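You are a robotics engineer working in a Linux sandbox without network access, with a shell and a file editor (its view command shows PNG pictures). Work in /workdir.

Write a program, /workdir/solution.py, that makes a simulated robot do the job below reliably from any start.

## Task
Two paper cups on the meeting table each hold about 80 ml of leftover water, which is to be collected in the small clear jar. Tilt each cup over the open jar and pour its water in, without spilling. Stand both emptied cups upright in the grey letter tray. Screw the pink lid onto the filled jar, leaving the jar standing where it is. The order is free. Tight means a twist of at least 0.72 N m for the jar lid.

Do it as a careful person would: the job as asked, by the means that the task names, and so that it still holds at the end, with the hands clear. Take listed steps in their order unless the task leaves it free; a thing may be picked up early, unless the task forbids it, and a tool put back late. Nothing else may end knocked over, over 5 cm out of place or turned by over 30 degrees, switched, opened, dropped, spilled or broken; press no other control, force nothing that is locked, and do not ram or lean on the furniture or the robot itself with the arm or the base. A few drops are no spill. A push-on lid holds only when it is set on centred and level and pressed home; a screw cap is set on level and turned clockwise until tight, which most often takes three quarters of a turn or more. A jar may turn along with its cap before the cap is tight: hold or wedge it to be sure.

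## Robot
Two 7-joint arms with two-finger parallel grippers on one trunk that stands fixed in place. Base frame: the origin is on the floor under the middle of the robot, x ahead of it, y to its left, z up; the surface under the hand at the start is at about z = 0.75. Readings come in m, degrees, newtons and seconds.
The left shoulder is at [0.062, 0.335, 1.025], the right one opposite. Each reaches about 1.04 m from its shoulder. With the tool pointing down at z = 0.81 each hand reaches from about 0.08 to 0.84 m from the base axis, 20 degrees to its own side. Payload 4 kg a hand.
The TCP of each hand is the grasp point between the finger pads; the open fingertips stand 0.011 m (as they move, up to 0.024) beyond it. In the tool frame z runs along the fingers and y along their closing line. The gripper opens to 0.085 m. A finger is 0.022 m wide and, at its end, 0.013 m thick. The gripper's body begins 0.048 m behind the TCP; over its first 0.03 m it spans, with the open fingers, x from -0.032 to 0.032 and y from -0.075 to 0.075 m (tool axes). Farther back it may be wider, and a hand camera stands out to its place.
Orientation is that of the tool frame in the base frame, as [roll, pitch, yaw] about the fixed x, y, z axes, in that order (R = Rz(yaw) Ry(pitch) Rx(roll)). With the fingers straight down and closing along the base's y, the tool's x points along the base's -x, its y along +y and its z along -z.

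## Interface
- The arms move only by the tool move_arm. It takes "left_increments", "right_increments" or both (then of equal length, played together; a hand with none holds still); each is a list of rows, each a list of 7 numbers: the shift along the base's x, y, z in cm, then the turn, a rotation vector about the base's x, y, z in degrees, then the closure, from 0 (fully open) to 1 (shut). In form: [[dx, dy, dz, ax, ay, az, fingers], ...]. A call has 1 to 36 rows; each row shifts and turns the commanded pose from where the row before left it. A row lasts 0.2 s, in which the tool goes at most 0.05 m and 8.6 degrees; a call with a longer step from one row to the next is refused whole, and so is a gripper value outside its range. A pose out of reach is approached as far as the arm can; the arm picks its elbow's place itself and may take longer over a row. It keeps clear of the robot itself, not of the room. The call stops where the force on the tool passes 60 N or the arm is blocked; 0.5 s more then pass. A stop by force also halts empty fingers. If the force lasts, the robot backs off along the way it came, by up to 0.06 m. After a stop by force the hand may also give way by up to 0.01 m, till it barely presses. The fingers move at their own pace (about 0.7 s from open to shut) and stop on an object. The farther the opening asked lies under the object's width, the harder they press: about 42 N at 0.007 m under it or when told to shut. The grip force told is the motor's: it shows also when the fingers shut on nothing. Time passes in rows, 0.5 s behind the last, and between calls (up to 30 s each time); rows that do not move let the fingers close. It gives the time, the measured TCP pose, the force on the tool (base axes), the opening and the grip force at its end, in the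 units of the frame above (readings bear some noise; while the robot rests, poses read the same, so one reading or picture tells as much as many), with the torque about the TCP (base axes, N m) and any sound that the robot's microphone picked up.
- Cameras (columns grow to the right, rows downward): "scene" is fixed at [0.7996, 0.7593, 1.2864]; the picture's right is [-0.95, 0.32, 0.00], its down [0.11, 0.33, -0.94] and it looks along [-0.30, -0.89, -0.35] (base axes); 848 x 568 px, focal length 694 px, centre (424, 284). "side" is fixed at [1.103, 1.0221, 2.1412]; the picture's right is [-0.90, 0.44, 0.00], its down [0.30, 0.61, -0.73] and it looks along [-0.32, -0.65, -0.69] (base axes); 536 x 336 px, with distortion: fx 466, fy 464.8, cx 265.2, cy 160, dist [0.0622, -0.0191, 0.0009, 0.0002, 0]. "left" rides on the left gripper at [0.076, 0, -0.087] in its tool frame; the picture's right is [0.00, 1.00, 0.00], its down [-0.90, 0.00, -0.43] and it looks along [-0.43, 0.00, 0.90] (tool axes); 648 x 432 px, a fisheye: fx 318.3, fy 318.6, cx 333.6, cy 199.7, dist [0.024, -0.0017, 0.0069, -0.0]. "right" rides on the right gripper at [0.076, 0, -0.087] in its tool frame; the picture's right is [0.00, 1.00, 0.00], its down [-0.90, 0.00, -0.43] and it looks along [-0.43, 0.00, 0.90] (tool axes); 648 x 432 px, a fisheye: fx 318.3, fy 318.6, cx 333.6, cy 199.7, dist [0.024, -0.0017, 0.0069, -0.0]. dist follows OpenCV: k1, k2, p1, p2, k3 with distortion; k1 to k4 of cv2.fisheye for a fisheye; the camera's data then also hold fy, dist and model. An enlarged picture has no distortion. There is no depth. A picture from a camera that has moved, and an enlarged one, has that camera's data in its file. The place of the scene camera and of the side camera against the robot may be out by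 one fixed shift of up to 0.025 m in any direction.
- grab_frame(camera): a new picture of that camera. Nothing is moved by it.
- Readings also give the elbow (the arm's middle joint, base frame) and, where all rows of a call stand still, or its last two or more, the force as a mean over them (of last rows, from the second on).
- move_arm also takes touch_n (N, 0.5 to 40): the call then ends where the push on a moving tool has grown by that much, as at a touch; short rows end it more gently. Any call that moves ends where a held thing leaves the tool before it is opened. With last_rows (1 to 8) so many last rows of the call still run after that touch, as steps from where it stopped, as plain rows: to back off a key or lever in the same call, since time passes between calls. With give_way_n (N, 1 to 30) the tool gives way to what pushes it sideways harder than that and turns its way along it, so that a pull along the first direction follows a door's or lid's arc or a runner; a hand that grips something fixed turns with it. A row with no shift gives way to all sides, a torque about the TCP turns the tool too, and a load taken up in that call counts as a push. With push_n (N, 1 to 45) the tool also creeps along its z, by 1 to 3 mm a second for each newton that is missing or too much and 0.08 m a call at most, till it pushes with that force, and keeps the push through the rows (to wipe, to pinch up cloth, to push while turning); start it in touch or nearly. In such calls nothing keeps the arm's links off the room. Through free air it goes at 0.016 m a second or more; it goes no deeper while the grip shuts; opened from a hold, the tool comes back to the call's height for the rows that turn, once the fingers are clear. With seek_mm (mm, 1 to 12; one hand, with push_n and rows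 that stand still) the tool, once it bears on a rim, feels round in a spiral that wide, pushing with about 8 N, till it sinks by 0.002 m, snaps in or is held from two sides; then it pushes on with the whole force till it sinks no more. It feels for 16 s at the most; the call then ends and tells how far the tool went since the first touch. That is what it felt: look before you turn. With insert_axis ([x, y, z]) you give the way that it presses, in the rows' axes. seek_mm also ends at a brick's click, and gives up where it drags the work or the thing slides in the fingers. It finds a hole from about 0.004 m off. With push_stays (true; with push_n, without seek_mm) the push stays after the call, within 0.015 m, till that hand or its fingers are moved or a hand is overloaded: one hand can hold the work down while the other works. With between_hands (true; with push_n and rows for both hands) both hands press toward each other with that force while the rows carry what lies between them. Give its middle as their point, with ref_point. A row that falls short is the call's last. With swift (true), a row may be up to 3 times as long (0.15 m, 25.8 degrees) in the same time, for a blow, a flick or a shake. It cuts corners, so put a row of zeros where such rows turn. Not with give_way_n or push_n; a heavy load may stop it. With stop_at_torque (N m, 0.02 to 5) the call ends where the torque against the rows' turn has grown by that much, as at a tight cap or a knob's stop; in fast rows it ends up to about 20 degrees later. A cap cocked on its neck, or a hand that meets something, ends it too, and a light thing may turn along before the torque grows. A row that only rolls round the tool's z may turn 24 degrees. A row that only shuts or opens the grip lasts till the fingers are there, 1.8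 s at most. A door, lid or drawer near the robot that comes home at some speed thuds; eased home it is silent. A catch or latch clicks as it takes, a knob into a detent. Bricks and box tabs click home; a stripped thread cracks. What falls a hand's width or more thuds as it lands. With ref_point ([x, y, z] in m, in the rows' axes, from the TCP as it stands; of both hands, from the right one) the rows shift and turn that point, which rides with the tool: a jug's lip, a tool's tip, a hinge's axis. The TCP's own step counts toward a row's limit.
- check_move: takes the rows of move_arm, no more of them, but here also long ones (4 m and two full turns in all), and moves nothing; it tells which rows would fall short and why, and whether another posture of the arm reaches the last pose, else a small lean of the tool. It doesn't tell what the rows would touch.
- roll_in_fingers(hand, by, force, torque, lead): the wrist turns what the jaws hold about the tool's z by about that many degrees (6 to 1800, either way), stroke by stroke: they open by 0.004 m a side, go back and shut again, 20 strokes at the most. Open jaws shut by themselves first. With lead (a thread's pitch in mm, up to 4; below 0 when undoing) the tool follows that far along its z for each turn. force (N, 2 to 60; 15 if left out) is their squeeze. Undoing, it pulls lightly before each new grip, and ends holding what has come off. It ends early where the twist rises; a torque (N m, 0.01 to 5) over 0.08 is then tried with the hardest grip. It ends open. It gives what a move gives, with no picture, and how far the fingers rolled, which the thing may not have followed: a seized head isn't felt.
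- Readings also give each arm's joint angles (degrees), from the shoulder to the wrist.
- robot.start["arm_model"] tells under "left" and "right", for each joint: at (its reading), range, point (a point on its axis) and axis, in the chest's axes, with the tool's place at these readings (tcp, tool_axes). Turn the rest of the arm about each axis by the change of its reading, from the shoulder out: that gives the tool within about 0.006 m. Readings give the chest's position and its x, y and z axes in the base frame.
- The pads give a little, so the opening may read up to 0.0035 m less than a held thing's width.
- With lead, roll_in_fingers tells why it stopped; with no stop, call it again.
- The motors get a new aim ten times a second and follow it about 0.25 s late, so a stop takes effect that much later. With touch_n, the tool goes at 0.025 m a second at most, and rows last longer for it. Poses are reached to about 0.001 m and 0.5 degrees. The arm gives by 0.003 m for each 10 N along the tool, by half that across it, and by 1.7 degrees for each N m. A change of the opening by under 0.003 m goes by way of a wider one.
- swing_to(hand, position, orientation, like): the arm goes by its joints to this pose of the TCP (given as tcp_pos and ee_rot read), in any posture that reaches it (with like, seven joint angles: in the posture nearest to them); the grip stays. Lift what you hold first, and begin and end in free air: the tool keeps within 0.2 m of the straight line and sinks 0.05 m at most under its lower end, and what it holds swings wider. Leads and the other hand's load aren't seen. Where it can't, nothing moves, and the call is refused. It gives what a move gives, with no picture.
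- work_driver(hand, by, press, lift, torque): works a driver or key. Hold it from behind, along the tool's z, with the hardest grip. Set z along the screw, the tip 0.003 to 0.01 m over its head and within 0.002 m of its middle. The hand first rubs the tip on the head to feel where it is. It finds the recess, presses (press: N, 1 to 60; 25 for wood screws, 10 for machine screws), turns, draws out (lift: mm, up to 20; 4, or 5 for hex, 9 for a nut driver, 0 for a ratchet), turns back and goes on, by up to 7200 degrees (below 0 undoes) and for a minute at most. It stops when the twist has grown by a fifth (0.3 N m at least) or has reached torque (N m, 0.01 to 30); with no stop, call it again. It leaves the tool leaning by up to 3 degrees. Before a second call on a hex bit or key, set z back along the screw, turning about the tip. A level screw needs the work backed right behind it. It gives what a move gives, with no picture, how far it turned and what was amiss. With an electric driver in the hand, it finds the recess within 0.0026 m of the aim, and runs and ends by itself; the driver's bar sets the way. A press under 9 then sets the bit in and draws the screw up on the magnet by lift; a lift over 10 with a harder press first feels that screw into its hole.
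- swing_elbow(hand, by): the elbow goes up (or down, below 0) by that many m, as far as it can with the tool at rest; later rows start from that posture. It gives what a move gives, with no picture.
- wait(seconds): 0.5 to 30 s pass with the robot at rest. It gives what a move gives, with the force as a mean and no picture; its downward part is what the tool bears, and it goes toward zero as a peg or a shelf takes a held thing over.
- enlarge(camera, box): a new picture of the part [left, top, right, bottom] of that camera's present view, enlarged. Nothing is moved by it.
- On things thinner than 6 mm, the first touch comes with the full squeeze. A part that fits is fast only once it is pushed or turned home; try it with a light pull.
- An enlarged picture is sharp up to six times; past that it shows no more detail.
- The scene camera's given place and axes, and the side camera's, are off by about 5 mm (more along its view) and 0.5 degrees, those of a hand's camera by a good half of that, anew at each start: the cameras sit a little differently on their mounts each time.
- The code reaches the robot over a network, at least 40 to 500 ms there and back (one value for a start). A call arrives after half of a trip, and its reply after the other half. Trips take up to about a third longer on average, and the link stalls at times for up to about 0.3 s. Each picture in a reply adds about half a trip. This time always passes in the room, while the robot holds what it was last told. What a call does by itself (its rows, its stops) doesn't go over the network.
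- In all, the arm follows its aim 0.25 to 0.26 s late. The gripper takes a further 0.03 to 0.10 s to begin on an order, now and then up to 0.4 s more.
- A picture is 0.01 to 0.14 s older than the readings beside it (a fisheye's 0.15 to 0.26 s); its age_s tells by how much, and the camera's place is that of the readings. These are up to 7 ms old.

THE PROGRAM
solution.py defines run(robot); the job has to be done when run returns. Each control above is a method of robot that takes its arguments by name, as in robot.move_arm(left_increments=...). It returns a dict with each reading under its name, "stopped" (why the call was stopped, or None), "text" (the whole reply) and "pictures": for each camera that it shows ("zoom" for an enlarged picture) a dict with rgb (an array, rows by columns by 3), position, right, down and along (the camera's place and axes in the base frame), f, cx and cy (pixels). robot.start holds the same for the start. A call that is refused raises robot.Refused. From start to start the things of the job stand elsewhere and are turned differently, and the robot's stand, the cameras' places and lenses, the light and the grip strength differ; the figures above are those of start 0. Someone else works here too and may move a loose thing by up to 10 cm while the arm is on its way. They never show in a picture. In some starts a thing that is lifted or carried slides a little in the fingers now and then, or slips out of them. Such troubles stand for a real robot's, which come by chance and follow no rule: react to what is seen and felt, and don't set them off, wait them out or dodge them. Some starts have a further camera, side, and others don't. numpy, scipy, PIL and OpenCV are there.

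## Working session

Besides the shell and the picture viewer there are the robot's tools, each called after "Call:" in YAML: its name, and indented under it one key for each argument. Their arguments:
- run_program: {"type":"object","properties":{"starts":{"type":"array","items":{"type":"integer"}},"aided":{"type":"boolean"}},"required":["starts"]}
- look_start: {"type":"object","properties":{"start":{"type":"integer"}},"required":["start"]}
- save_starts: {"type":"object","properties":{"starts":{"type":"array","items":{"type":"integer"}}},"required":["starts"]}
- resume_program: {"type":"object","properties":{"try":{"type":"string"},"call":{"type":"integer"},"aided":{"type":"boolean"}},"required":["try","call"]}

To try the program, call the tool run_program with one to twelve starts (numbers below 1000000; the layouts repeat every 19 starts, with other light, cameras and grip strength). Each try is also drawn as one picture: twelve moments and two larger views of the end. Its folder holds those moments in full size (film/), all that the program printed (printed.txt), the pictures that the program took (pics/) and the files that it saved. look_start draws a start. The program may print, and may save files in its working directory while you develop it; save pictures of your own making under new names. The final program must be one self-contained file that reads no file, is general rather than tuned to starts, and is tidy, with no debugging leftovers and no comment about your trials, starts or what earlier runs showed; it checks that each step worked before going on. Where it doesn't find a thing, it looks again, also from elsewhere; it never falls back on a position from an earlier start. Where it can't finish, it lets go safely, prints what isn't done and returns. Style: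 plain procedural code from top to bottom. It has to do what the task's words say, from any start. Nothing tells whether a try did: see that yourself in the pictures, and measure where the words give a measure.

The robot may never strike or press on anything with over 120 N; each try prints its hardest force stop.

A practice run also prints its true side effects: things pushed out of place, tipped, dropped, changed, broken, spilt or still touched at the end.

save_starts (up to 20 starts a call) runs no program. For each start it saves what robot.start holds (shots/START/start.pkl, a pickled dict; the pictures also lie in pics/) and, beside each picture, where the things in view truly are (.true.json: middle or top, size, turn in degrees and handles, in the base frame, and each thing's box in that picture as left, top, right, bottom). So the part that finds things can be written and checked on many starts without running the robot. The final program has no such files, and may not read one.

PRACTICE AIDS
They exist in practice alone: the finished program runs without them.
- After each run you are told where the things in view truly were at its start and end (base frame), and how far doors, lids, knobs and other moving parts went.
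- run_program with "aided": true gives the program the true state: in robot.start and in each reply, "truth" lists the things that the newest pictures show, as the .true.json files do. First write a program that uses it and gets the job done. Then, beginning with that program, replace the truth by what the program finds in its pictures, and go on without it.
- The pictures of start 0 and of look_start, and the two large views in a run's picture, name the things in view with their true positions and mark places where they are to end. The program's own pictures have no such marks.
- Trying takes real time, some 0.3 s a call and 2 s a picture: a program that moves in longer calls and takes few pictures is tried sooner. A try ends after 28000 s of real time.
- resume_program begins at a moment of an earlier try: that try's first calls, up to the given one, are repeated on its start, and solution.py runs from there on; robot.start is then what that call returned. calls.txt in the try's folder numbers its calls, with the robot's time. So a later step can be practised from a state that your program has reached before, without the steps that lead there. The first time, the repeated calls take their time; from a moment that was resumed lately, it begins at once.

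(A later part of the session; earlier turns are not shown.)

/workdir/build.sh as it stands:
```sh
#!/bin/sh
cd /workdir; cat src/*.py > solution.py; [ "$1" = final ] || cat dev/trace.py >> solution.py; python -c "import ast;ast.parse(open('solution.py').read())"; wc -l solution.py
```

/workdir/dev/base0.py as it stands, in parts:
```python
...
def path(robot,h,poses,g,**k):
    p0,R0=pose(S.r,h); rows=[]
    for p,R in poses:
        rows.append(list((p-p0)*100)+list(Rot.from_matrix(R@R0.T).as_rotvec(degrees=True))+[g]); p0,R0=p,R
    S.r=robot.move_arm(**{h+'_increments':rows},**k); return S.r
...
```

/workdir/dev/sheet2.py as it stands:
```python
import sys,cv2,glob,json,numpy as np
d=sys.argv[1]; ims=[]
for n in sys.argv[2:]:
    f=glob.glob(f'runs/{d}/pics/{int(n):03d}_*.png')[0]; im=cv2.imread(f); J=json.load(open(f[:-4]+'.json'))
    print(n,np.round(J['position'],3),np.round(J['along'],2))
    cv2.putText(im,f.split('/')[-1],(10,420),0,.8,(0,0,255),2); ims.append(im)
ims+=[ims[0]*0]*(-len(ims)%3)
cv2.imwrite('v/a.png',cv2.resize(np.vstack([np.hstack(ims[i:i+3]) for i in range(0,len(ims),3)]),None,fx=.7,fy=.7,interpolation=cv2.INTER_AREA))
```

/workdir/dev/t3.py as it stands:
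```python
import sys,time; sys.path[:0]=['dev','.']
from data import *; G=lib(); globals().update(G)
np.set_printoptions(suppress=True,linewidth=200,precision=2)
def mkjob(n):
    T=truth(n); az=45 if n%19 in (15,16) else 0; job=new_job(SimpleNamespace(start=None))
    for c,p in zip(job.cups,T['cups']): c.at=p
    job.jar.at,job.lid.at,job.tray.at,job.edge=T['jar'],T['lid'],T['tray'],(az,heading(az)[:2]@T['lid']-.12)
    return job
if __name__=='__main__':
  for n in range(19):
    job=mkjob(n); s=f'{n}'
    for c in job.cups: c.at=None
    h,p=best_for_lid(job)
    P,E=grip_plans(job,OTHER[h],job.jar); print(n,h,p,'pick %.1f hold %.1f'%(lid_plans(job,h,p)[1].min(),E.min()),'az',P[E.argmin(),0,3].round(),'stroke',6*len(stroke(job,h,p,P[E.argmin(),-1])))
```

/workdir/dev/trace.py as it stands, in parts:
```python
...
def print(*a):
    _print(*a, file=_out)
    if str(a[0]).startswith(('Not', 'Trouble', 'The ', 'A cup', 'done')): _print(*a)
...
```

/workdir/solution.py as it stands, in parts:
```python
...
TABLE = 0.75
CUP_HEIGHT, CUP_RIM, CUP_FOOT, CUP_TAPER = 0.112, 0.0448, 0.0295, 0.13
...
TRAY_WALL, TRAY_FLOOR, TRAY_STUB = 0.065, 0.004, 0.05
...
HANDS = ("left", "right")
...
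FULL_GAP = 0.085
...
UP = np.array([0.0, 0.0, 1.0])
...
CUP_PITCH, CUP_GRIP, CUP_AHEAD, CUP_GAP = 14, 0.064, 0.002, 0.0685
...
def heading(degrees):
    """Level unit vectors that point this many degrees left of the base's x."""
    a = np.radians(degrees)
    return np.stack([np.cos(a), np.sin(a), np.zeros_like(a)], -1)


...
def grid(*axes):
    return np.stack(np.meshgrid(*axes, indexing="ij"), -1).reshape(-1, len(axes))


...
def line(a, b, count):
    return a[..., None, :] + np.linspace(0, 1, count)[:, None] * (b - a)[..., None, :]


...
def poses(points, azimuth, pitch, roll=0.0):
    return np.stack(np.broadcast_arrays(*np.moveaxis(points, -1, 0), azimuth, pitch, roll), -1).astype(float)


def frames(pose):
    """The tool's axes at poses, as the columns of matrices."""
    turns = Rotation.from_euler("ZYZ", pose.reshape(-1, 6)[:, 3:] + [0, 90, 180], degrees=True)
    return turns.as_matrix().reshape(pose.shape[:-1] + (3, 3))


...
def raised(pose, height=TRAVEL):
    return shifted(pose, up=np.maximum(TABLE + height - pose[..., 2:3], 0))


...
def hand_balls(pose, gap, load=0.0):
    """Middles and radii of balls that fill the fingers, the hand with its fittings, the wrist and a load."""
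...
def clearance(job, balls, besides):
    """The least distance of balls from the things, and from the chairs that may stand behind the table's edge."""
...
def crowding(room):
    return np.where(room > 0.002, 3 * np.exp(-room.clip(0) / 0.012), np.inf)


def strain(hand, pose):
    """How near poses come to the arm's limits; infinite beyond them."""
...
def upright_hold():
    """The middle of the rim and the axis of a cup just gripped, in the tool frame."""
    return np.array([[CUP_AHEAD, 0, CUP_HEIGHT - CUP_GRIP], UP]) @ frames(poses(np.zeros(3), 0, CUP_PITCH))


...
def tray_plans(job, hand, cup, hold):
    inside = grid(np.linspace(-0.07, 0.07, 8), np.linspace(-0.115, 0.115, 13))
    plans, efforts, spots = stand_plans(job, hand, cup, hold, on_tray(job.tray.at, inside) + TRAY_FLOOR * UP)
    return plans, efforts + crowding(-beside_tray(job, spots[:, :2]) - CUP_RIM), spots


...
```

View /workdir/v/a.png

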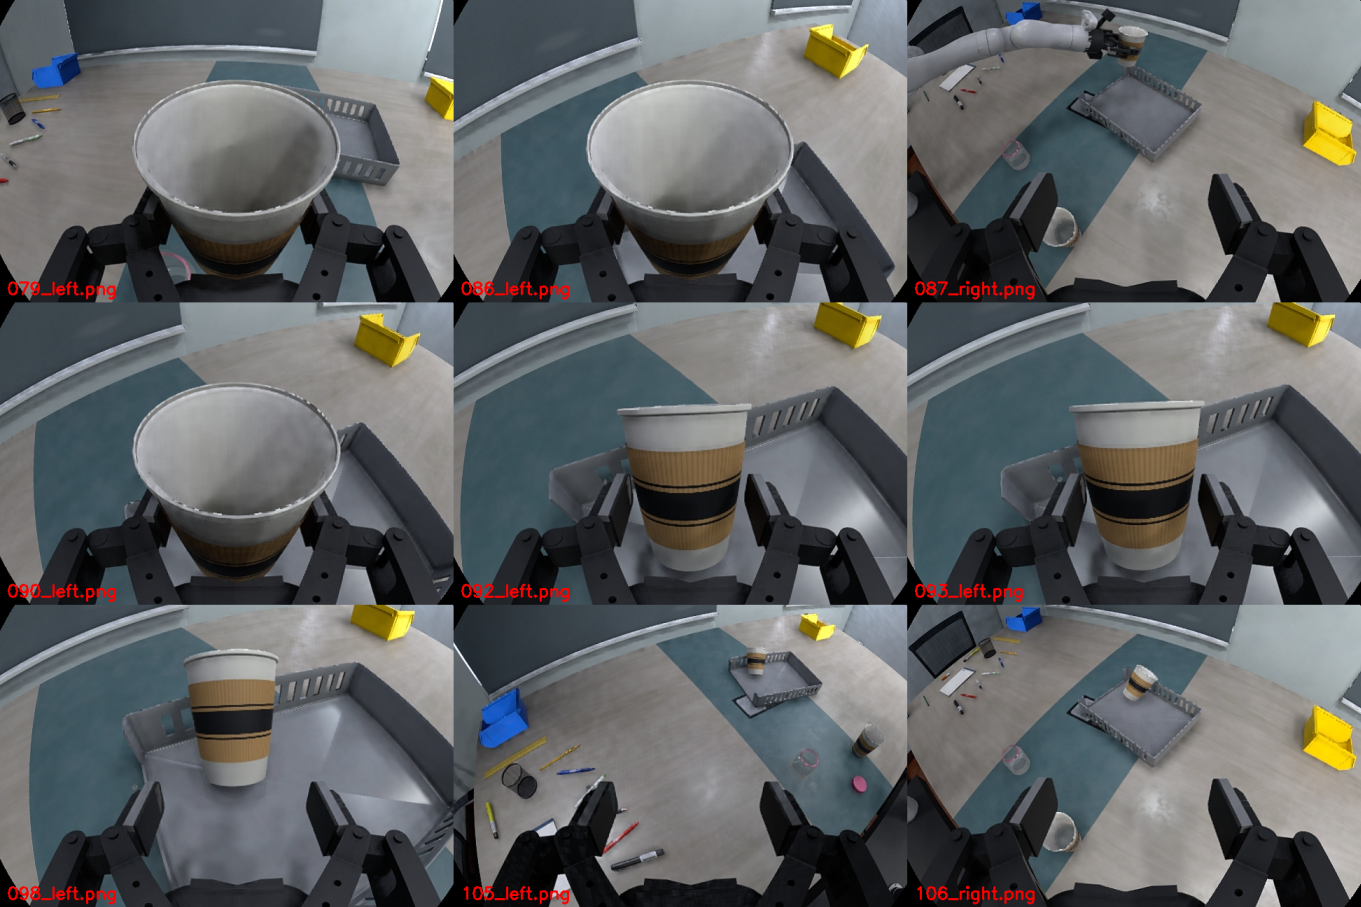

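View /workdir/runs/025_start170/film.png

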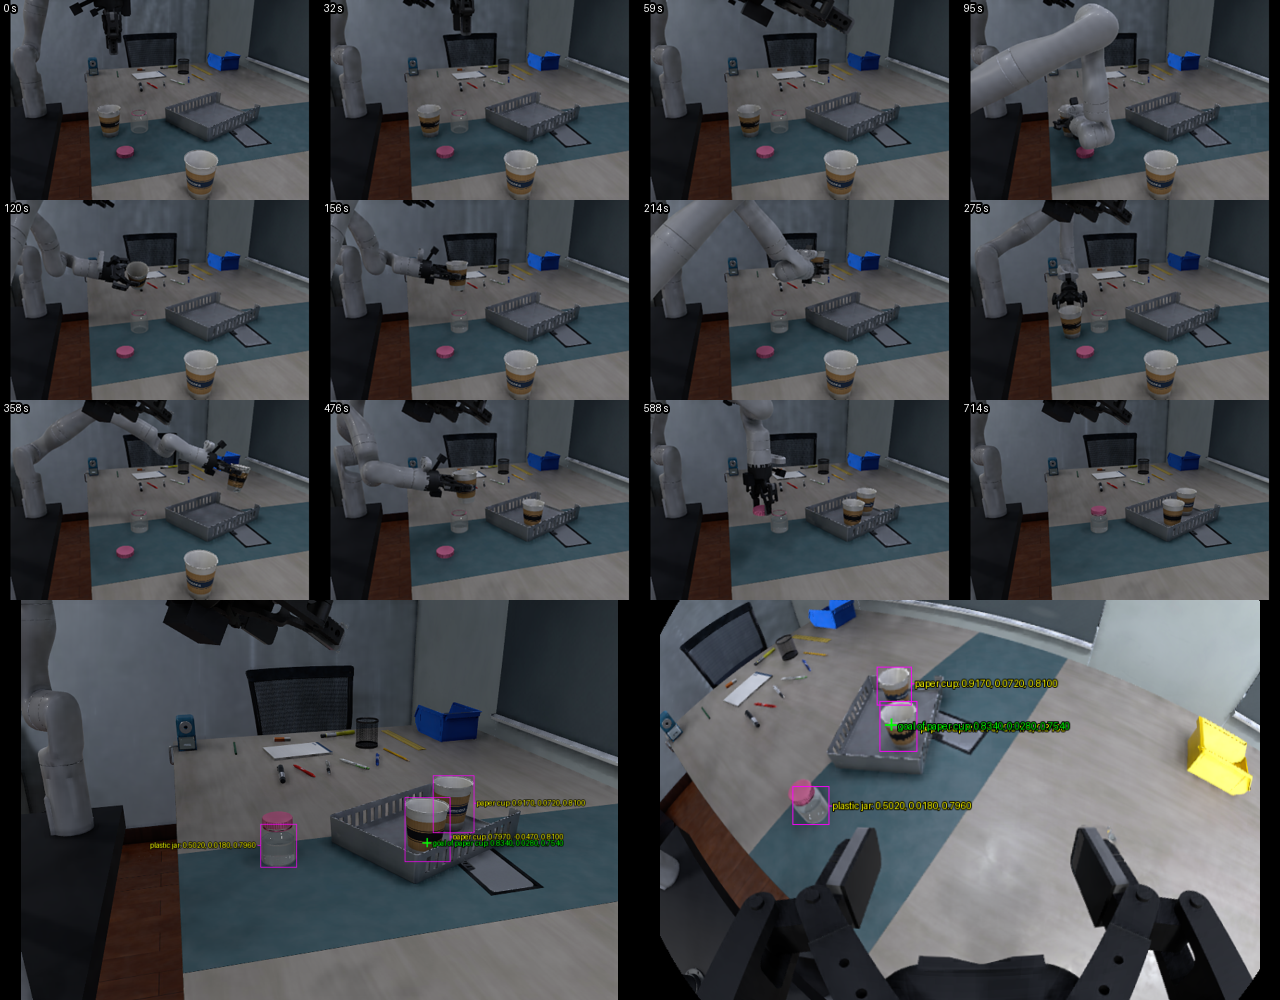

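```bash
cd /workdir && for s in 170 176; do grep -n check_move runs/025_start$s/calls.txt | awk '{printf "%s@%s ", $1,$2}' | sed 's/[0-9]*://g'; echo; done; ./build.sh
```

```text
27@84.1 43@116.4 63@174.8 82@218.2 103@261.6 110@271.2 125@312.3 137@336.7 147@366.6 155@387.6 163@408.2 183@452.6 197@476.6 217@524.9 237@573.8 250@595.6 259@607.6 
28@89.9 43@116.6 62@173.3 81@219.8 96@243.1 117@294.8 138@347.2 151@375.9 171@428.9 185@457.2 194@469.1 
1406 solution.py
```

Call:
run_program:
  starts: [170,176,171]

```text
start 170: the program ran to its end; ended at 588 s after 250 calls; force stops 0; side effects: none; picture: runs/026_start170/film.png
truly, at the start (base frame, m): paper cup middle [0.384, 0.012, 0.806], turned 64.0 degrees; plastic jar middle [0.503, 0.018, 0.796], turned 94.0 degrees; letter tray top [0.834, 0.028, 0.754], turned 114.0 degrees; paper cup middle [0.591, -0.41, 0.806], turned -60.0 degrees; jar lid middle [0.42, -0.15, 0.757], turned -90.0 degrees
truly, at the end (base frame, m): paper cup middle [0.919, 0.075, 0.81], turned -12.0 degrees; plastic jar middle [0.503, 0.019, 0.796], turned 92.0 degrees; letter tray top [0.834, 0.028, 0.754], turned 114.0 degrees; paper cup middle [0.807, -0.019, 0.81], turned -38.0 degrees
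truly, parts that move: cable box lid turns from 0 (shut) to 105 (open) degrees: -0 at the start, -0 to -0 on the way, -0 at the end
A cup is poured out: it got 0.59 N lighter.
A cup is poured out: it got 0.50 N lighter.
Trouble: the lid has slipped from the fingers
The lid is tight: it took a twist of 1.15 N m after 267 degrees.
The job is done.

start 176: the program ran to its end; ended at 498 s after 197 calls; force stops 0; side effects: none; picture: runs/026_start176/film.png
truly, at the start (base frame, m): paper cup middle [0.887, 0.24, 0.806], turned -132.0 degrees; plastic jar middle [0.801, -0.172, 0.796], turned 102.0 degrees; letter tray top [1.084, -0.12, 0.754], turned -74.0 degrees; paper cup middle [0.695, -0.345, 0.806], turned -6.0 degrees
truly, at the end (base frame, m): paper cup middle [0.955, -0.08, 0.81], turned -162.0 degrees; plastic jar middle [0.8, -0.172, 0.796], turned 99.0 degrees; letter tray top [1.084, -0.119, 0.754], turned -75.0 degrees; paper cup middle [1.045, -0.178, 0.81], turned 39.0 degrees
truly, parts that move: cable box lid turns from 0 (shut) to 105 (open) degrees: -0 at the start, -0 to -0 on the way, -0 at the end; white pen button slides from 0 (shut) to 5 (open) mm: -0 at the start, -0 to -0 on the way, -0 at the end
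A cup is poured out: it got 0.86 N lighter.
A cup is poured out: it got 0.87 N lighter.
The lid is tight: it took a twist of 1.17 N m after 271 degrees.
The job is done.

start 171: the program ran to its end; ended at 432 s after 198 calls; force stops 0; side effects: none; picture: runs/026_start171/film.png
truly, at the start (base frame, m): paper cup middle [0.311, 0.008, 0.806], turned 15.0 degrees; plastic jar middle [0.496, 0.013, 0.796], turned 171.0 degrees; letter tray top [0.865, -0.218, 0.754], turned 168.0 degrees; paper cup middle [0.407, -0.276, 0.806], turned -12.0 degrees; jar lid middle [0.32, -0.15, 0.757], turned -90.0 degrees
truly, at the end (base frame, m): paper cup middle [0.937, -0.132, 0.81], turned 105.0 degrees; plastic jar middle [0.497, 0.011, 0.796], turned 161.0 degrees; letter tray top [0.865, -0.218, 0.754], turned 168.0 degrees; paper cup middle [0.884, -0.275, 0.81], turned -58.0 degrees
truly, parts that move: cable box lid turns from 0 (shut) to 105 (open) degrees: -0 at the start, -0 to -0 on the way, -0 at the end; white pen button slides from 0 (shut) to 5 (open) mm: -0 at the start, -0 to -0 on the way, -0 at the end
A cup is poured out: it got 0.74 N lighter.
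A cup is poured out: it got 0.52 N lighter.
The lid is tight: it took a twist of 1.10 N m after 278 degrees.
The job is done.
```

```bash
cd /workdir && for s in 170 176; do grep " plan \|^tray\|not in reach\|search tray" runs/026_start$s/trace.txt | cut -c1-110 | head -11; done; cat dev/t22.py; grep -n -A12 "def mkjob" dev/t3.py
```

```text
search tray [  0.836   0.025 114.766] 0.62
tray True [  0.8463   0.0322 114.0146]
83.5 plan right [  0.39   0.01   0.81 100.8   14.     0.  ] effort 2.5 best 2.5
115.0 plan right [  0.51   0.05   0.91  -3.35  12.73 112.07] effort 0.6 best 0.6
176.0 plan right [ 0.85  0.04  0.97 25.09 20.5   0.  ] effort 1.7 best 1.7
228.1 plan left [  0.59  -0.42   0.81 -54.67  14.     0.  ] effort 0.2 best 0.2
252.3 plan left [   0.51   -0.01    0.91    6.39   13.   -112.26] effort 0.6 best 0.6
305.6 plan left [  0.76   0.01   0.97 -33.11  27.68   0.  ] effort 0.9 best 0.9
351.1 plan right [ 0.42 -0.15  0.77 26.86 90.    0.  ] effort 0.1 best 0.1
375.2 plan left [  0.5    0.03   0.8  -83.75   6.     0.  ] effort 1.5 best 1.5
464.1 plan right [ 0.51 -0.21  0.77 15.68 80.    0.  ] effort 0.1 best 0.1
search tray [  1.088  -0.118 286.066] 0.69
tray True [  1.0847  -0.1188 285.5995]
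89.6 plan right [  0.69  -0.34   0.81 -42.76  14.     0.  ] effort 0.8 best 0.8
116.8 plan right [   0.82   -0.2     0.91   24.36   12.62 -112.  ] effort 0.2 best 0.2
176.2 plan right [ 0.97 -0.2   0.97 11.94 19.29  0.  ] effort 6.3 best 6.3
228.1 plan left [ 0.89  0.24  0.81 -6.51 14.    0.  ] effort 0.2 best 0.2
252.3 plan left [   0.79   -0.2     0.91  -28.44   12.56 -111.96] effort 0.1 best 0.1
304.2 plan left [  0.9   -0.05   0.97 -35.93  21.74   0.  ] effort 5.3 best 5.3
356.4 plan right [ 0.67 -0.1   0.77 21.24 72.    0.  ] effort 0.1 best 0.1
384.7 plan left [  0.79  -0.17   0.8  -34.43   6.     0.  ] effort 0.2 best 0.2
import sys; sys.path[:0]=['dev','.']
from t3 import *
F0=frames(poses(np.zeros(3),0,CUP_PITCH))
def hold(up,lean=0,ahead=.002):
    a=np.array([np.sin(np.radians(lean)),0,np.cos(np.radians(lean))])
    return np.array([[ahead,0,0]+(CUP_HEIGHT-CUP_GRIP+up)*a,a])@F0
for n in range(19):
    job=mkjob(n); s=f'{n}'
    for H in (hold(0),hold(-.027),hold(.03,13,.012)):
        s+=' |'
        for h in HANDS:
            P,E,S=tray_plans(job,h,job.cups[0],H); s+=' %5.1f/%2.0f'%(E.min(),P[E.argmin(),1,4]-upright_pitch(H))
    print(s)
4:def mkjob(n):
5-    T=truth(n); az=45 if n%19 in (15,16) else 0; job=new_job(SimpleNamespace(start=None))
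6-    for c,p in zip(job.cups,T['cups']): c.at=p
7-    job.jar.at,job.lid.at,job.tray.at,job.edge=T['jar'],T['lid'],T['tray'],(az,heading(az)[:2]@T['lid']-.12)
8-    return job
9-if __name__=='__main__':
10-  for n in range(19):
11-    job=mkjob(n); s=f'{n}'
12-    for c in job.cups: c.at=None
13-    h,p=best_for_lid(job)
14-    P,E=grip_plans(job,OTHER[h],job.jar); print(n,h,p,'pick %.1f hold %.1f'%(lid_plans(job,h,p)[1].min(),E.min()),'az',P[E.argmin(),0,3].round(),'stroke',6*len(stroke(job,h,p,P[E.argmin(),-1])))
```

```bash
cd /workdir && sed -n 63,104p runs/025_start170/calls.txt | awk '{printf "%s:%s:%s ",$1,$2,substr($4,1,4)}'; echo; ls runs/025_start170/pics | grep png | sed -n 21,36p | tr '\n' ' '; echo;  sed -n 136,153p runs/025_start176/calls.txt | awk '{printf "%s:%s:%s ",$1,$2,substr($4,1,4)}'; echo; ls runs/025_start176/pics | grep png | sed -n 40,58p | tr '\n' ' '
```

```text
63:174.8:chec 64:175.2:grab 65:175.7:grab 66:178.7:move 67:179.0:grab 68:181.5:move 69:181.9:grab 70:184.0:move 71:184.3:grab 72:185.1:grab 73:202.3:move 74:203.8:move 75:204.1:grab 76:205.0:grab 77:209.1:move 78:212.1:swin 79:214.2:swin 80:216.1:swin 81:217.8:swin 82:218.2:chec 83:218.5:grab 84:219.1:grab 85:222.1:move 86:222.5:grab 87:225.1:move 88:225.4:grab 89:230.5:move 90:230.9:grab 91:234.0:move 92:235.8:move 93:238.1:move 94:241.6:move 95:241.9:grab 96:244.7:move 97:245.0:grab 98:245.6:grab 99:249.5:swin 100:252.1:swin 101:258.8:swin 102:261.2:swin 103:261.6:chec 104:261.9:grab 
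064_left.png 067_right.png 069_right.png 071_right.png 079_right.png 086_right.png 087_left.png 090_right.png 092_right.png 094_right.png 095_right.png 099_right.png 100_right.png 108_right.png 109_left.png 111_right.png 
136:339.9:swin 137:346.9:swin 138:347.2:chec 139:347.6:grab 140:348.2:grab 141:351.4:move 142:351.8:grab 143:355.1:move 144:356.8:move 145:358.9:move 146:359.3:grab 147:363.8:grab 148:369.7:move 149:371.8:swin 150:375.5:swin 151:375.9:chec 152:376.3:grab 153:376.9:grab 
128_right.png 131_left.png 132_left.png 134_left.png 142_left.png 143_left.png 144_left.png 148_left.png 149_right.png 152_left.png 154_left.png 160_left.png 162_left.png 163_right.png 172_right.png 174_left.png 176_right.png 180_right.png 181_right.png 
```

```bash
cd /workdir && python dev/sheet2.py 025_start170 86 90 92 94 99 100 >/dev/null; cp v/a.png v/b.png; python dev/sheet2.py 025_start176 152 154 160 >/dev/null; python -c "
import cv2,numpy as np
cv2.imwrite('v/a.png',cv2.resize(np.vstack([cv2.imread('v/b.png'),cv2.imread('v/a.png')]),None,fx=.8,fy=.8,interpolation=cv2.INTER_AREA))"
```

```text
(no output)
```

View /workdir/v/a.png

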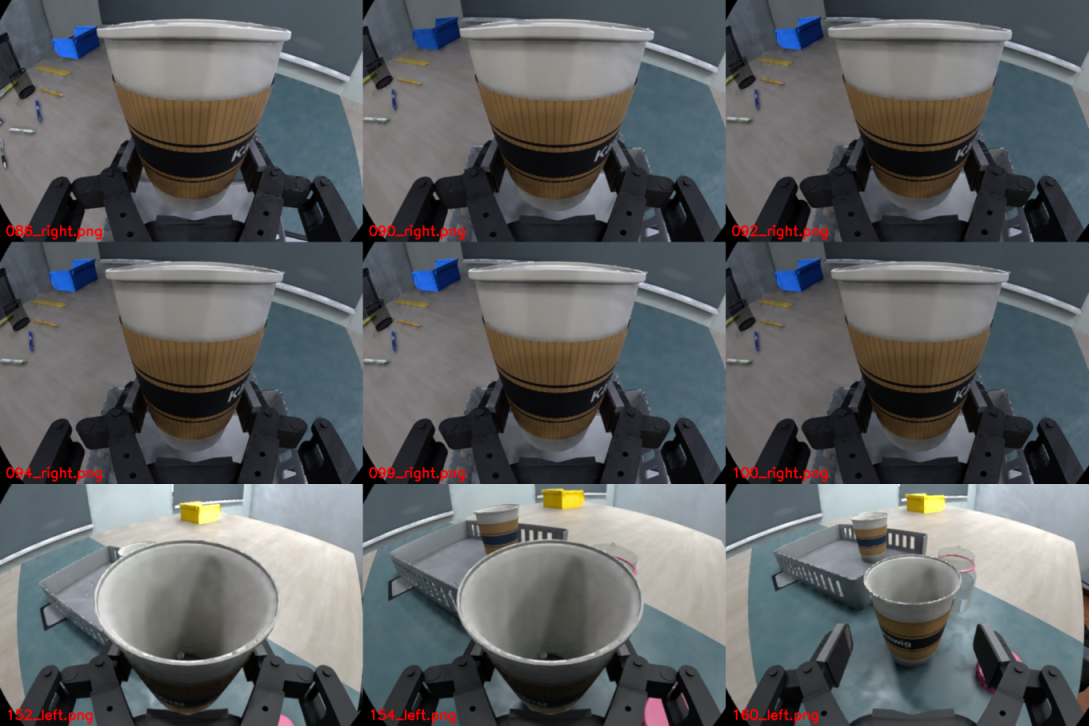

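```bash
cd /workdir && cp final_v1.py solution.py && cat > dev/t32.py <<'E'
import sys; sys.path[:0]=['dev','.']
from t3 import *
import warnings; warnings.simplefilter('ignore')
rng=np.random.default_rng(0)
def tipped_plans(job,hand,cup,mid,az,tilt):
    turn=Rotation.from_rotvec(tilt*heading(az+90),degrees=True).as_matrix()
    phi,q=grid(np.arange(0,360,8.),[14,4,-6]).T
    R=turn@frames(poses(np.zeros(3),phi,q))
    e=Rotation.from_matrix(R).as_euler('ZYZ',degrees=True)-[0,90,180]; e=(e+180)%360-180
    grip=np.c_[np.tile(mid,(len(e),1)),e]
    before=grip.copy(); before[:,:3]-=.07*R[...,2]
    plans=np.stack([raised(before),before,grip],1)
    m,r=hand_balls(grip,FULL_GAP)
    room=(m[...,2]-r).min(1)-TABLE-TRAY_FLOOR+.004
    return plans,strain(hand,plans).max(1)+strain(hand,raised(grip))+crowding(clearance(job,hand_balls(line(plans[:,:-1],plans[:,1:],4),FULL_GAP),[cup]).min((1,2)))+crowding(room)
tot={'lean':[], 'lie':[], 'lie_any':[]}
for n in range(19):
    job=mkjob(n); cup=job.cups[0]; job.cups[1].at=None; s=f'{n}'
    for kind in tot:
        ok=[]
        for h in HANDS:
            P,E,S=tray_plans(job,h,cup,upright_hold())
            if not np.isfinite(E.min()): continue
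            b=E.argmin()
            for _ in range(5):
                az=P[b,1,3]+(rng.uniform(-180,180) if kind=='lie_any' else rng.normal(0,30)); tilt=40 if kind=='lean' else 82.6
                a=np.sin(np.radians(tilt))*heading(az)+np.cos(np.radians(tilt))*UP
                mid=S[b]+(0.0 if kind=='lean' else -.03)*heading(az)+CUP_FOOT*np.sin(np.radians(tilt))*UP+CUP_GRIP*a
                ok.append(any(np.isfinite(tipped_plans(job,g,cup,mid,az,tilt)[1].min()) for g in HANDS))
        tot[kind]+=ok; s+=f' {kind} {np.mean(ok):.1f}'
    print(s,end=' |')
print(); print({k:round(np.mean(v),2) for k,v in tot.items()})
E
python dev/t32.py
```

```text
0 lean 1.0 lie 0.2 lie_any 0.0 |1 lean 0.3 lie 0.0 lie_any 0.0 |2 lean 1.0 lie 0.0 lie_any 0.0 |3 lean 1.0 lie 0.0 lie_any 0.0 |4 lean 0.6 lie 0.0 lie_any 0.0 |5 lean 0.6 lie 0.0 lie_any 0.0 |6 lean 1.0 lie 0.2 lie_any 0.0 |7 lean 1.0 lie 0.7 lie_any 0.8 |8 lean 1.0 lie 0.3 lie_any 0.3 |9 lean 0.8 lie 0.0 lie_any 0.1 |10 lean 1.0 lie 0.4 lie_any 0.5 |11 lean 0.5 lie 0.0 lie_any 0.0 |12 lean 1.0 lie 0.0 lie_any 0.0 |13 lean 1.0 lie 0.1 lie_any 0.1 |14 lean 0.5 lie 0.0 lie_any 0.0 |15 lean 1.0 lie 0.2 lie_any 0.8 |16 lean 1.0 lie 1.0 lie_any 1.0 |17 lean 0.9 lie 0.0 lie_any 0.0 |18 lean 1.0 lie 0.0 lie_any 0.0 |
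{'lean': np.float64(0.84), 'lie': np.float64(0.14), 'lie_any': np.float64(0.15)}
```

```bash
cd /workdir && cmp solution.py final_v1.py && cmp solution.py runs/025_start171/solution.py && echo "same as the file of batch 025" && wc -l solution.py && grep -c "trace\|CHAOS\|pickle" solution.py; ls runs | tail -4
```

```text
same as the file of batch 025
1320 solution.py
0
025_start179
026_start170
026_start171
026_start176
```

Call:
run_program:
  starts: [180,181,182,183,184,185,186,187,188,189,190,191]

```text
start 180: the simulator could not run this start; take another

start 181: the simulator could not run this start; take another

start 182: the simulator could not run this start; take another

start 183: the simulator could not run this start; take another

start 184: the simulator could not run this start; take another

start 185: the simulator could not run this start; take another

start 186: the simulator could not run this start; take another

start 187: the simulator could not run this start; take another

start 188: the simulator could not run this start; take another

start 189: the simulator could not run this start; take another

start 190: the simulator could not run this start; take another

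start 191: the simulator could not run this start; take another
```

```bash
cd /workdir && df -h /workdir /tmp | cat && du -sh runs && ls runs | tail -3 && free -m | head -2 && cmp solution.py final_v1.py && python -c "import ast;ast.parse(open('solution.py').read());print('parses')"
```

```text
Filesystem      Size  Used Avail Use% Mounted on
/dev/vda        252G  4.4G   77G   6% /
/dev/vda        252G  4.4G   77G   6% /
2.8G	runs
027_start189
027_start190
027_start191
               total        used        free      shared  buff/cache   available
Mem:            3987         257        3822          13          62        3729
parses
```

Call:
run_program:
  starts: [192]

```text
start 192: the program ran to its end; ended at 427 s after 204 calls; force stops 0; side effects: none; picture: runs/028_start192/film.png
truly, at the start (base frame, m): paper cup middle [0.601, 0.062, 0.806], turned 145.0 degrees; plastic jar middle [0.416, -0.281, 0.796], turned -103.0 degrees; letter tray top [0.961, -0.074, 0.754], turned -35.0 degrees; paper cup middle [0.575, -0.418, 0.806], turned -75.0 degrees; jar lid middle [0.42, -0.15, 0.757], turned -90.0 degrees
truly, at the end (base frame, m): paper cup middle [0.95, -0.14, 0.81], turned 173.0 degrees; plastic jar middle [0.414, -0.279, 0.796], turned -107.0 degrees; letter tray top [0.961, -0.074, 0.754], turned -35.0 degrees; paper cup middle [0.987, -0.02, 0.81], turned -91.0 degrees; jar lid middle [0.414, -0.279, 0.839], turned 117.0 degrees
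truly, parts that move: cable box lid turns from 0 (shut) to 105 (open) degrees: -0 at the start, -0 to -0 on the way, -0 at the end
A cup is poured out: it got 0.77 N lighter.
A cup is poured out: it got 0.84 N lighter.
The lid is tight: it took a twist of 1.28 N m after 272 degrees.
The job is done.
```

```bash
cd /workdir && for d in runs/027_*; do echo "$d: $(ls $d | tr '\n' ' ') $(cat $d/printed.txt 2>/dev/null | tail -1)"; done
```

```text
runs/027_start180: pics printed.txt solution.py  A cup is poured out: it got 0.82 N lighter.
runs/027_start181: pics printed.txt solution.py  A cup is poured out: it got 0.43 N lighter.
runs/027_start182: pics printed.txt solution.py  A cup is poured out: it got 0.88 N lighter.
runs/027_start183: pics printed.txt solution.py  A cup is poured out: it got 0.59 N lighter.
runs/027_start184: pics printed.txt solution.py  A cup is poured out: it got 0.92 N lighter.
runs/027_start185: pics printed.txt solution.py  A cup is poured out: it got 0.88 N lighter.
runs/027_start186: pics printed.txt solution.py  A cup is poured out: it got 0.68 N lighter.
runs/027_start187: pics printed.txt solution.py  A cup is poured out: it got 0.73 N lighter.
runs/027_start188: pics printed.txt solution.py  Trouble: the left arm finds no way
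runs/027_start189: pics printed.txt solution.py  A cup is poured out: it got 0.59 N lighter.
runs/027_start190: pics printed.txt solution.py  A cup is poured out: it got 0.70 N lighter.
runs/027_start191: pics printed.txt solution.py  A cup is poured out: it got 0.58 N lighter.
```

Call:
run_program:
  starts: [193,194,195,196,197,198,199,200,201,202,203]

```text
start 193: the program ran to its end; ended at 525 s after 212 calls; force stops 0; side effects: none; picture: runs/029_start193/film.png
truly, at the start (base frame, m): paper cup middle [0.534, 0.296, 0.806], turned -99.0 degrees; plastic jar middle [0.383, -0.262, 0.796], turned -107.0 degrees; letter tray top [0.972, -0.045, 0.754], turned -103.0 degrees; paper cup middle [0.577, -0.435, 0.806], turned -71.0 degrees; jar lid middle [0.42, -0.15, 0.757], turned -90.0 degrees
truly, at the end (base frame, m): paper cup middle [0.884, -0.013, 0.81], turned -123.0 degrees; plastic jar middle [0.383, -0.258, 0.796], turned -114.0 degrees; letter tray top [0.972, -0.045, 0.754], turned -103.0 degrees; paper cup middle [0.983, -0.076, 0.81], turned -23.0 degrees; jar lid middle [0.383, -0.258, 0.839], turned 128.0 degrees
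truly, parts that move: cable box lid turns from 0 (shut) to 105 (open) degrees: -0 at the start, -0 to -0 on the way, -0 at the end
A cup is poured out: it got 0.88 N lighter.
A cup is poured out: it got 0.82 N lighter.
The lid is tight: it took a twist of 1.26 N m after 277 degrees.
The job is done.

start 194: the program ran to its end; ended at 474 s after 199 calls; force stops 0; side effects: none; picture: runs/029_start194/film.png
truly, at the start (base frame, m): paper cup middle [0.548, 0.105, 0.806], turned -105.0 degrees; plastic jar middle [0.59, -0.093, 0.796], turned -48.0 degrees; letter tray top [0.997, -0.143, 0.754], turned -10.0 degrees; paper cup middle [0.371, -0.459, 0.806], turned -164.0 degrees; jar lid middle [0.37, -0.2, 0.757], turned -90.0 degrees
truly, at the end (base frame, m): paper cup middle [0.993, -0.219, 0.81], turned -98.0 degrees; plastic jar middle [0.59, -0.093, 0.796], turned -48.0 degrees; letter tray top [0.997, -0.143, 0.754], turned -10.0 degrees; paper cup middle [0.971, -0.041, 0.81], turned -117.0 degrees
truly, parts that move: cable box lid turns from 0 (shut) to 105 (open) degrees: -0 at the start, -0 to -0 on the way, -0 at the end
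A cup is poured out: it got 0.82 N lighter.
A cup is poured out: it got 0.76 N lighter.
The lid is tight: it took a twist of 1.12 N m after 267 degrees.
The job is done.

start 195: the program ran to its end; ended at 588 s after 272 calls; force stops 0; side effects: none; picture: runs/029_start195/film.png
truly, at the start (base frame, m): paper cup middle [0.887, 0.24, 0.806], turned -132.0 degrees; plastic jar middle [0.801, -0.172, 0.796], turned 102.0 degrees; letter tray top [1.084, -0.12, 0.754], turned -74.0 degrees; paper cup middle [0.695, -0.345, 0.806], turned -6.0 degrees; jar lid middle [0.67, -0.1, 0.757], turned -90.0 degrees
truly, at the end (base frame, m): paper cup middle [0.963, -0.103, 0.81], turned -154.0 degrees; plastic jar middle [0.8, -0.171, 0.796], turned 99.0 degrees; letter tray top [1.084, -0.12, 0.754], turned -74.0 degrees; paper cup middle [1.049, -0.182, 0.81], turned 48.0 degrees
truly, parts that move: cable box lid turns from 0 (shut) to 105 (open) degrees: -0 at the start, -0 to -0 on the way, -0 at the end
A cup is poured out: it got 0.82 N lighter.
A cup is poured out: it got 0.93 N lighter.
Trouble: the left arm finds no way
The lid is tight: it took a twist of 1.10 N m after 550 degrees.
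The job is done.

start 196: the program ran to its end; ended at 897 s after 507 calls; force stops 0; side effects: cup tipped; picture: runs/029_start196/film.png
truly, at the start (base frame, m): paper cup middle [0.732, 0.199, 0.806], turned -143.0 degrees; plastic jar middle [0.556, 0.047, 0.796], turned 161.0 degrees; letter tray top [1.012, -0.191, 0.754], turned -73.0 degrees; paper cup middle [0.644, -0.409, 0.806], turned -161.0 degrees; jar lid middle [0.62, -0.1, 0.757], turned -90.0 degrees
truly, at the end (base frame, m): paper cup middle [0.993, -0.209, 0.79], turned 26.0 degrees; plastic jar middle [0.556, 0.048, 0.796], turned 161.0 degrees; letter tray top [1.013, -0.191, 0.754], turned -73.0 degrees; paper cup middle [0.928, -0.246, 0.81], turned -120.0 degrees
truly, parts that move: cable box lid turns from 0 (shut) to 105 (open) degrees: -0 at the start, -0 to -0 on the way, -0 at the end
Trouble: the cup has slid in the fingers
Trouble: the cup has slid in the fingers
Trouble: no free place was found for the cup
A cup is poured out: it got 0.87 N lighter.
Trouble: the left arm stopped: stopped in row 4 (left hand): the held thing left the tool; the commanded pose is now the measured one
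Trouble: the cup has slipped from the fingers
A cup is poured out: it got 0.95 N lighter.
Trouble: the cup is nowhere to be seen
Trouble: the cup is nowhere to be seen
Trouble: the cup is nowhere to be seen
The lid is tight: it took a twist of 1.11 N m after 267 degrees.
Not done: a cup doesn't stand in the tray

start 197: the program ran to its end; ended at 404 s after 193 calls; force stops 0; side effects: none; picture: runs/029_start197/film.png
truly, at the start (base frame, m): paper cup middle [0.546, 0.25, 0.806], turned 20.0 degrees; plastic jar middle [0.524, -0.166, 0.796], turned -159.0 degrees; letter tray top [0.821, 0.094, 0.754], turned -147.0 degrees; paper cup middle [0.506, -0.325, 0.806], turned 51.0 degrees; jar lid middle [0.42, -0.15, 0.757], turned -90.0 degrees
truly, at the end (base frame, m): paper cup middle [0.802, 0.178, 0.81], turned 24.0 degrees; plastic jar middle [0.524, -0.165, 0.796], turned -160.0 degrees; letter tray top [0.821, 0.094, 0.754], turned -147.0 degrees; paper cup middle [0.891, 0.05, 0.81], turned 60.0 degrees
truly, parts that move: cable box lid turns from 0 (shut) to 105 (open) degrees: -0 at the start, -0 to -0 on the way, -0 at the end; white pen button slides from 0 (shut) to 5 (open) mm: -0 at the start, -0 to -0 on the way, -0 at the end
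A cup is poured out: it got 0.74 N lighter.
A cup is poured out: it got 0.50 N lighter.
The lid is tight: it took a twist of 1.13 N m after 267 degrees.
The job is done.

start 198: the program ran to its end; ended at 711 s after 320 calls; force stops 0; side effects: none; picture: runs/029_start198/film.png
truly, at the start (base frame, m): paper cup middle [0.604, 0.142, 0.806], turned -137.0 degrees; plastic jar middle [0.466, -0.259, 0.796], turned -59.0 degrees; letter tray top [0.907, -0.326, 0.754], turned -146.0 degrees; paper cup middle [0.411, -0.474, 0.806], turned -165.0 degrees; jar lid middle [0.37, -0.2, 0.757], turned -90.0 degrees
truly, at the end (base frame, m): paper cup middle [0.9, -0.261, 0.81], turned -153.0 degrees; plastic jar middle [0.465, -0.259, 0.796], turned -60.0 degrees; letter tray top [0.907, -0.326, 0.754], turned -146.0 degrees; paper cup middle [0.96, -0.387, 0.81], turned -123.0 degrees; jar lid middle [0.465, -0.259, 0.839], turned 157.0 degrees
truly, parts that move: cable box lid turns from 0 (shut) to 105 (open) degrees: -0 at the start, -0 to -0 on the way, -0 at the end
A cup is poured out: it got 0.65 N lighter.
Trouble: the left arm finds no way
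Trouble: the left arm finds no way
Trouble: the left arm finds no way
Trouble: the left arm finds no way
Trouble: the right arm stopped: out of reach
A cup is poured out: it got 1.11 N lighter.
The lid is tight: it took a twist of 1.09 N m after 267 degrees.
The job is done.

start 199: the program ran to its end; ended at 480 s after 196 calls; force stops 0; side effects: none; picture: runs/029_start199/film.png
truly, at the start (base frame, m): paper cup middle [0.625, 0.376, 0.806], turned -168.0 degrees; plastic jar middle [0.67, 0.054, 0.796], turned -9.0 degrees; letter tray top [0.987, -0.087, 0.754], turned -78.0 degrees; paper cup middle [0.657, -0.313, 0.806], turned -122.0 degrees
truly, at the end (base frame, m): paper cup middle [1.023, -0.067, 0.81], turned 156.0 degrees; plastic jar middle [0.669, 0.052, 0.796], turned -13.0 degrees; letter tray top [0.987, -0.087, 0.754], turned -78.0 degrees; paper cup middle [0.9, -0.115, 0.81], turned -91.0 degrees
truly, parts that move: cable box lid turns from 0 (shut) to 105 (open) degrees: -0 at the start, -0 to -0 on the way, -0 at the end
A cup is poured out: it got 1.05 N lighter.
A cup is poured out: it got 0.65 N lighter.
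The lid is tight: it took a twist of 1.14 N m after 272 degrees.
The job is done.

start 200: the program ran to its end; ended at 452 s after 193 calls; force stops 0; side effects: none; picture: runs/029_start200/film.png
truly, at the start (base frame, m): paper cup middle [0.619, 0.263, 0.806], turned 141.0 degrees; plastic jar middle [0.619, -0.099, 0.796], turned 0.0 degrees; letter tray top [0.855, -0.271, 0.754], turned -109.0 degrees; paper cup middle [0.558, -0.457, 0.806], turned 163.0 degrees; jar lid middle [0.42, -0.15, 0.757], turned -90.0 degrees
truly, at the end (base frame, m): paper cup middle [0.949, -0.292, 0.81], turned 131.0 degrees; plastic jar middle [0.617, -0.098, 0.796], turned 0.0 degrees; letter tray top [0.855, -0.271, 0.754], turned -109.0 degrees; paper cup middle [0.773, -0.228, 0.81], turned -144.0 degrees
truly, parts that move: cable box lid turns from 0 (shut) to 105 (open) degrees: -0 at the start, -0 to -0 on the way, -0 at the end
A cup is poured out: it got 0.70 N lighter.
A cup is poured out: it got 0.60 N lighter.
The lid is tight: it took a twist of 1.20 N m after 266 degrees.
The job is done.

start 201: the program ran to its end; ended at 438 s after 196 calls; force stops 0; side effects: none; picture: runs/029_start201/film.png
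truly, at the start (base frame, m): paper cup middle [0.675, 0.185, 0.806], turned 55.0 degrees; plastic jar middle [0.65, -0.176, 0.796], turned -91.0 degrees; letter tray top [1.034, 0.148, 0.754], turned 69.0 degrees; paper cup middle [0.787, -0.311, 0.806], turned 137.0 degrees
truly, at the end (base frame, m): paper cup middle [0.965, 0.226, 0.81], turned 83.0 degrees; plastic jar middle [0.649, -0.176, 0.796], turned -92.0 degrees; letter tray top [1.032, 0.146, 0.754], turned 69.0 degrees; paper cup middle [0.908, 0.125, 0.81], turned 129.0 degrees
truly, parts that move: cable box lid turns from 0 (shut) to 105 (open) degrees: -0 at the start, -0 to -0 on the way, -0 at the end
A cup is poured out: it got 0.43 N lighter.
A cup is poured out: it got 0.62 N lighter.
The lid is tight: it took a twist of 1.18 N m after 267 degrees.
The job is done.

start 202: the program ran to its end; ended at 439 s after 207 calls; force stops 0; side effects: none; picture: runs/029_start202/film.png
truly, at the start (base frame, m): paper cup middle [0.747, 0.293, 0.806], turned 41.0 degrees; plastic jar middle [0.674, 0.0, 0.796], turned -156.0 degrees; letter tray top [0.985, -0.072, 0.754], turned -107.0 degrees; paper cup middle [0.774, -0.319, 0.806], turned -36.0 degrees; jar lid middle [0.57, -0.1, 0.757], turned -90.0 degrees
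truly, at the end (base frame, m): paper cup middle [1.024, -0.094, 0.81], turned 3.0 degrees; plastic jar middle [0.673, 0.001, 0.796], turned -157.0 degrees; letter tray top [0.985, -0.072, 0.754], turned -107.0 degrees; paper cup middle [0.925, -0.019, 0.81], turned -54.0 degrees
truly, parts that move: cable box lid turns from 0 (shut) to 105 (open) degrees: -0 at the start, -0 to -0 on the way, -0 at the end; red pen button slides from 0 (shut) to 5 (open) mm: -0 at the start, -0 to -0 on the way, -0 at the end
A cup is poured out: it got 0.96 N lighter.
A cup is poured out: it got 0.65 N lighter.
The lid is tight: it took a twist of 1.07 N m after 267 degrees.
The job is done.

start 203: the program ran to its end; ended at 475 s after 213 calls; force stops 0; side effects: none; picture: runs/029_start203/film.png
truly, at the start (base frame, m): paper cup middle [0.605, 0.272, 0.806], turned -143.0 degrees; plastic jar middle [0.763, 0.092, 0.796], turned 32.0 degrees; letter tray top [0.912, -0.177, 0.754], turned 78.0 degrees; paper cup middle [0.789, -0.401, 0.806], turned 98.0 degrees; jar lid middle [0.62, -0.05, 0.757], turned -90.0 degrees
truly, at the end (base frame, m): paper cup middle [1.008, -0.182, 0.81], turned 165.0 degrees; plastic jar middle [0.763, 0.093, 0.796], turned 27.0 degrees; letter tray top [0.912, -0.177, 0.754], turned 78.0 degrees; paper cup middle [0.886, -0.179, 0.81], turned 98.0 degrees
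truly, parts that move: cable box lid turns from 0 (shut) to 105 (open) degrees: -0 at the start, -0 to -0 on the way, -0 at the end
A cup is poured out: it got 0.98 N lighter.
A cup is poured out: it got 0.70 N lighter.
The lid is tight: it took a twist of 1.08 N m after 271 degrees.
The job is done.
```

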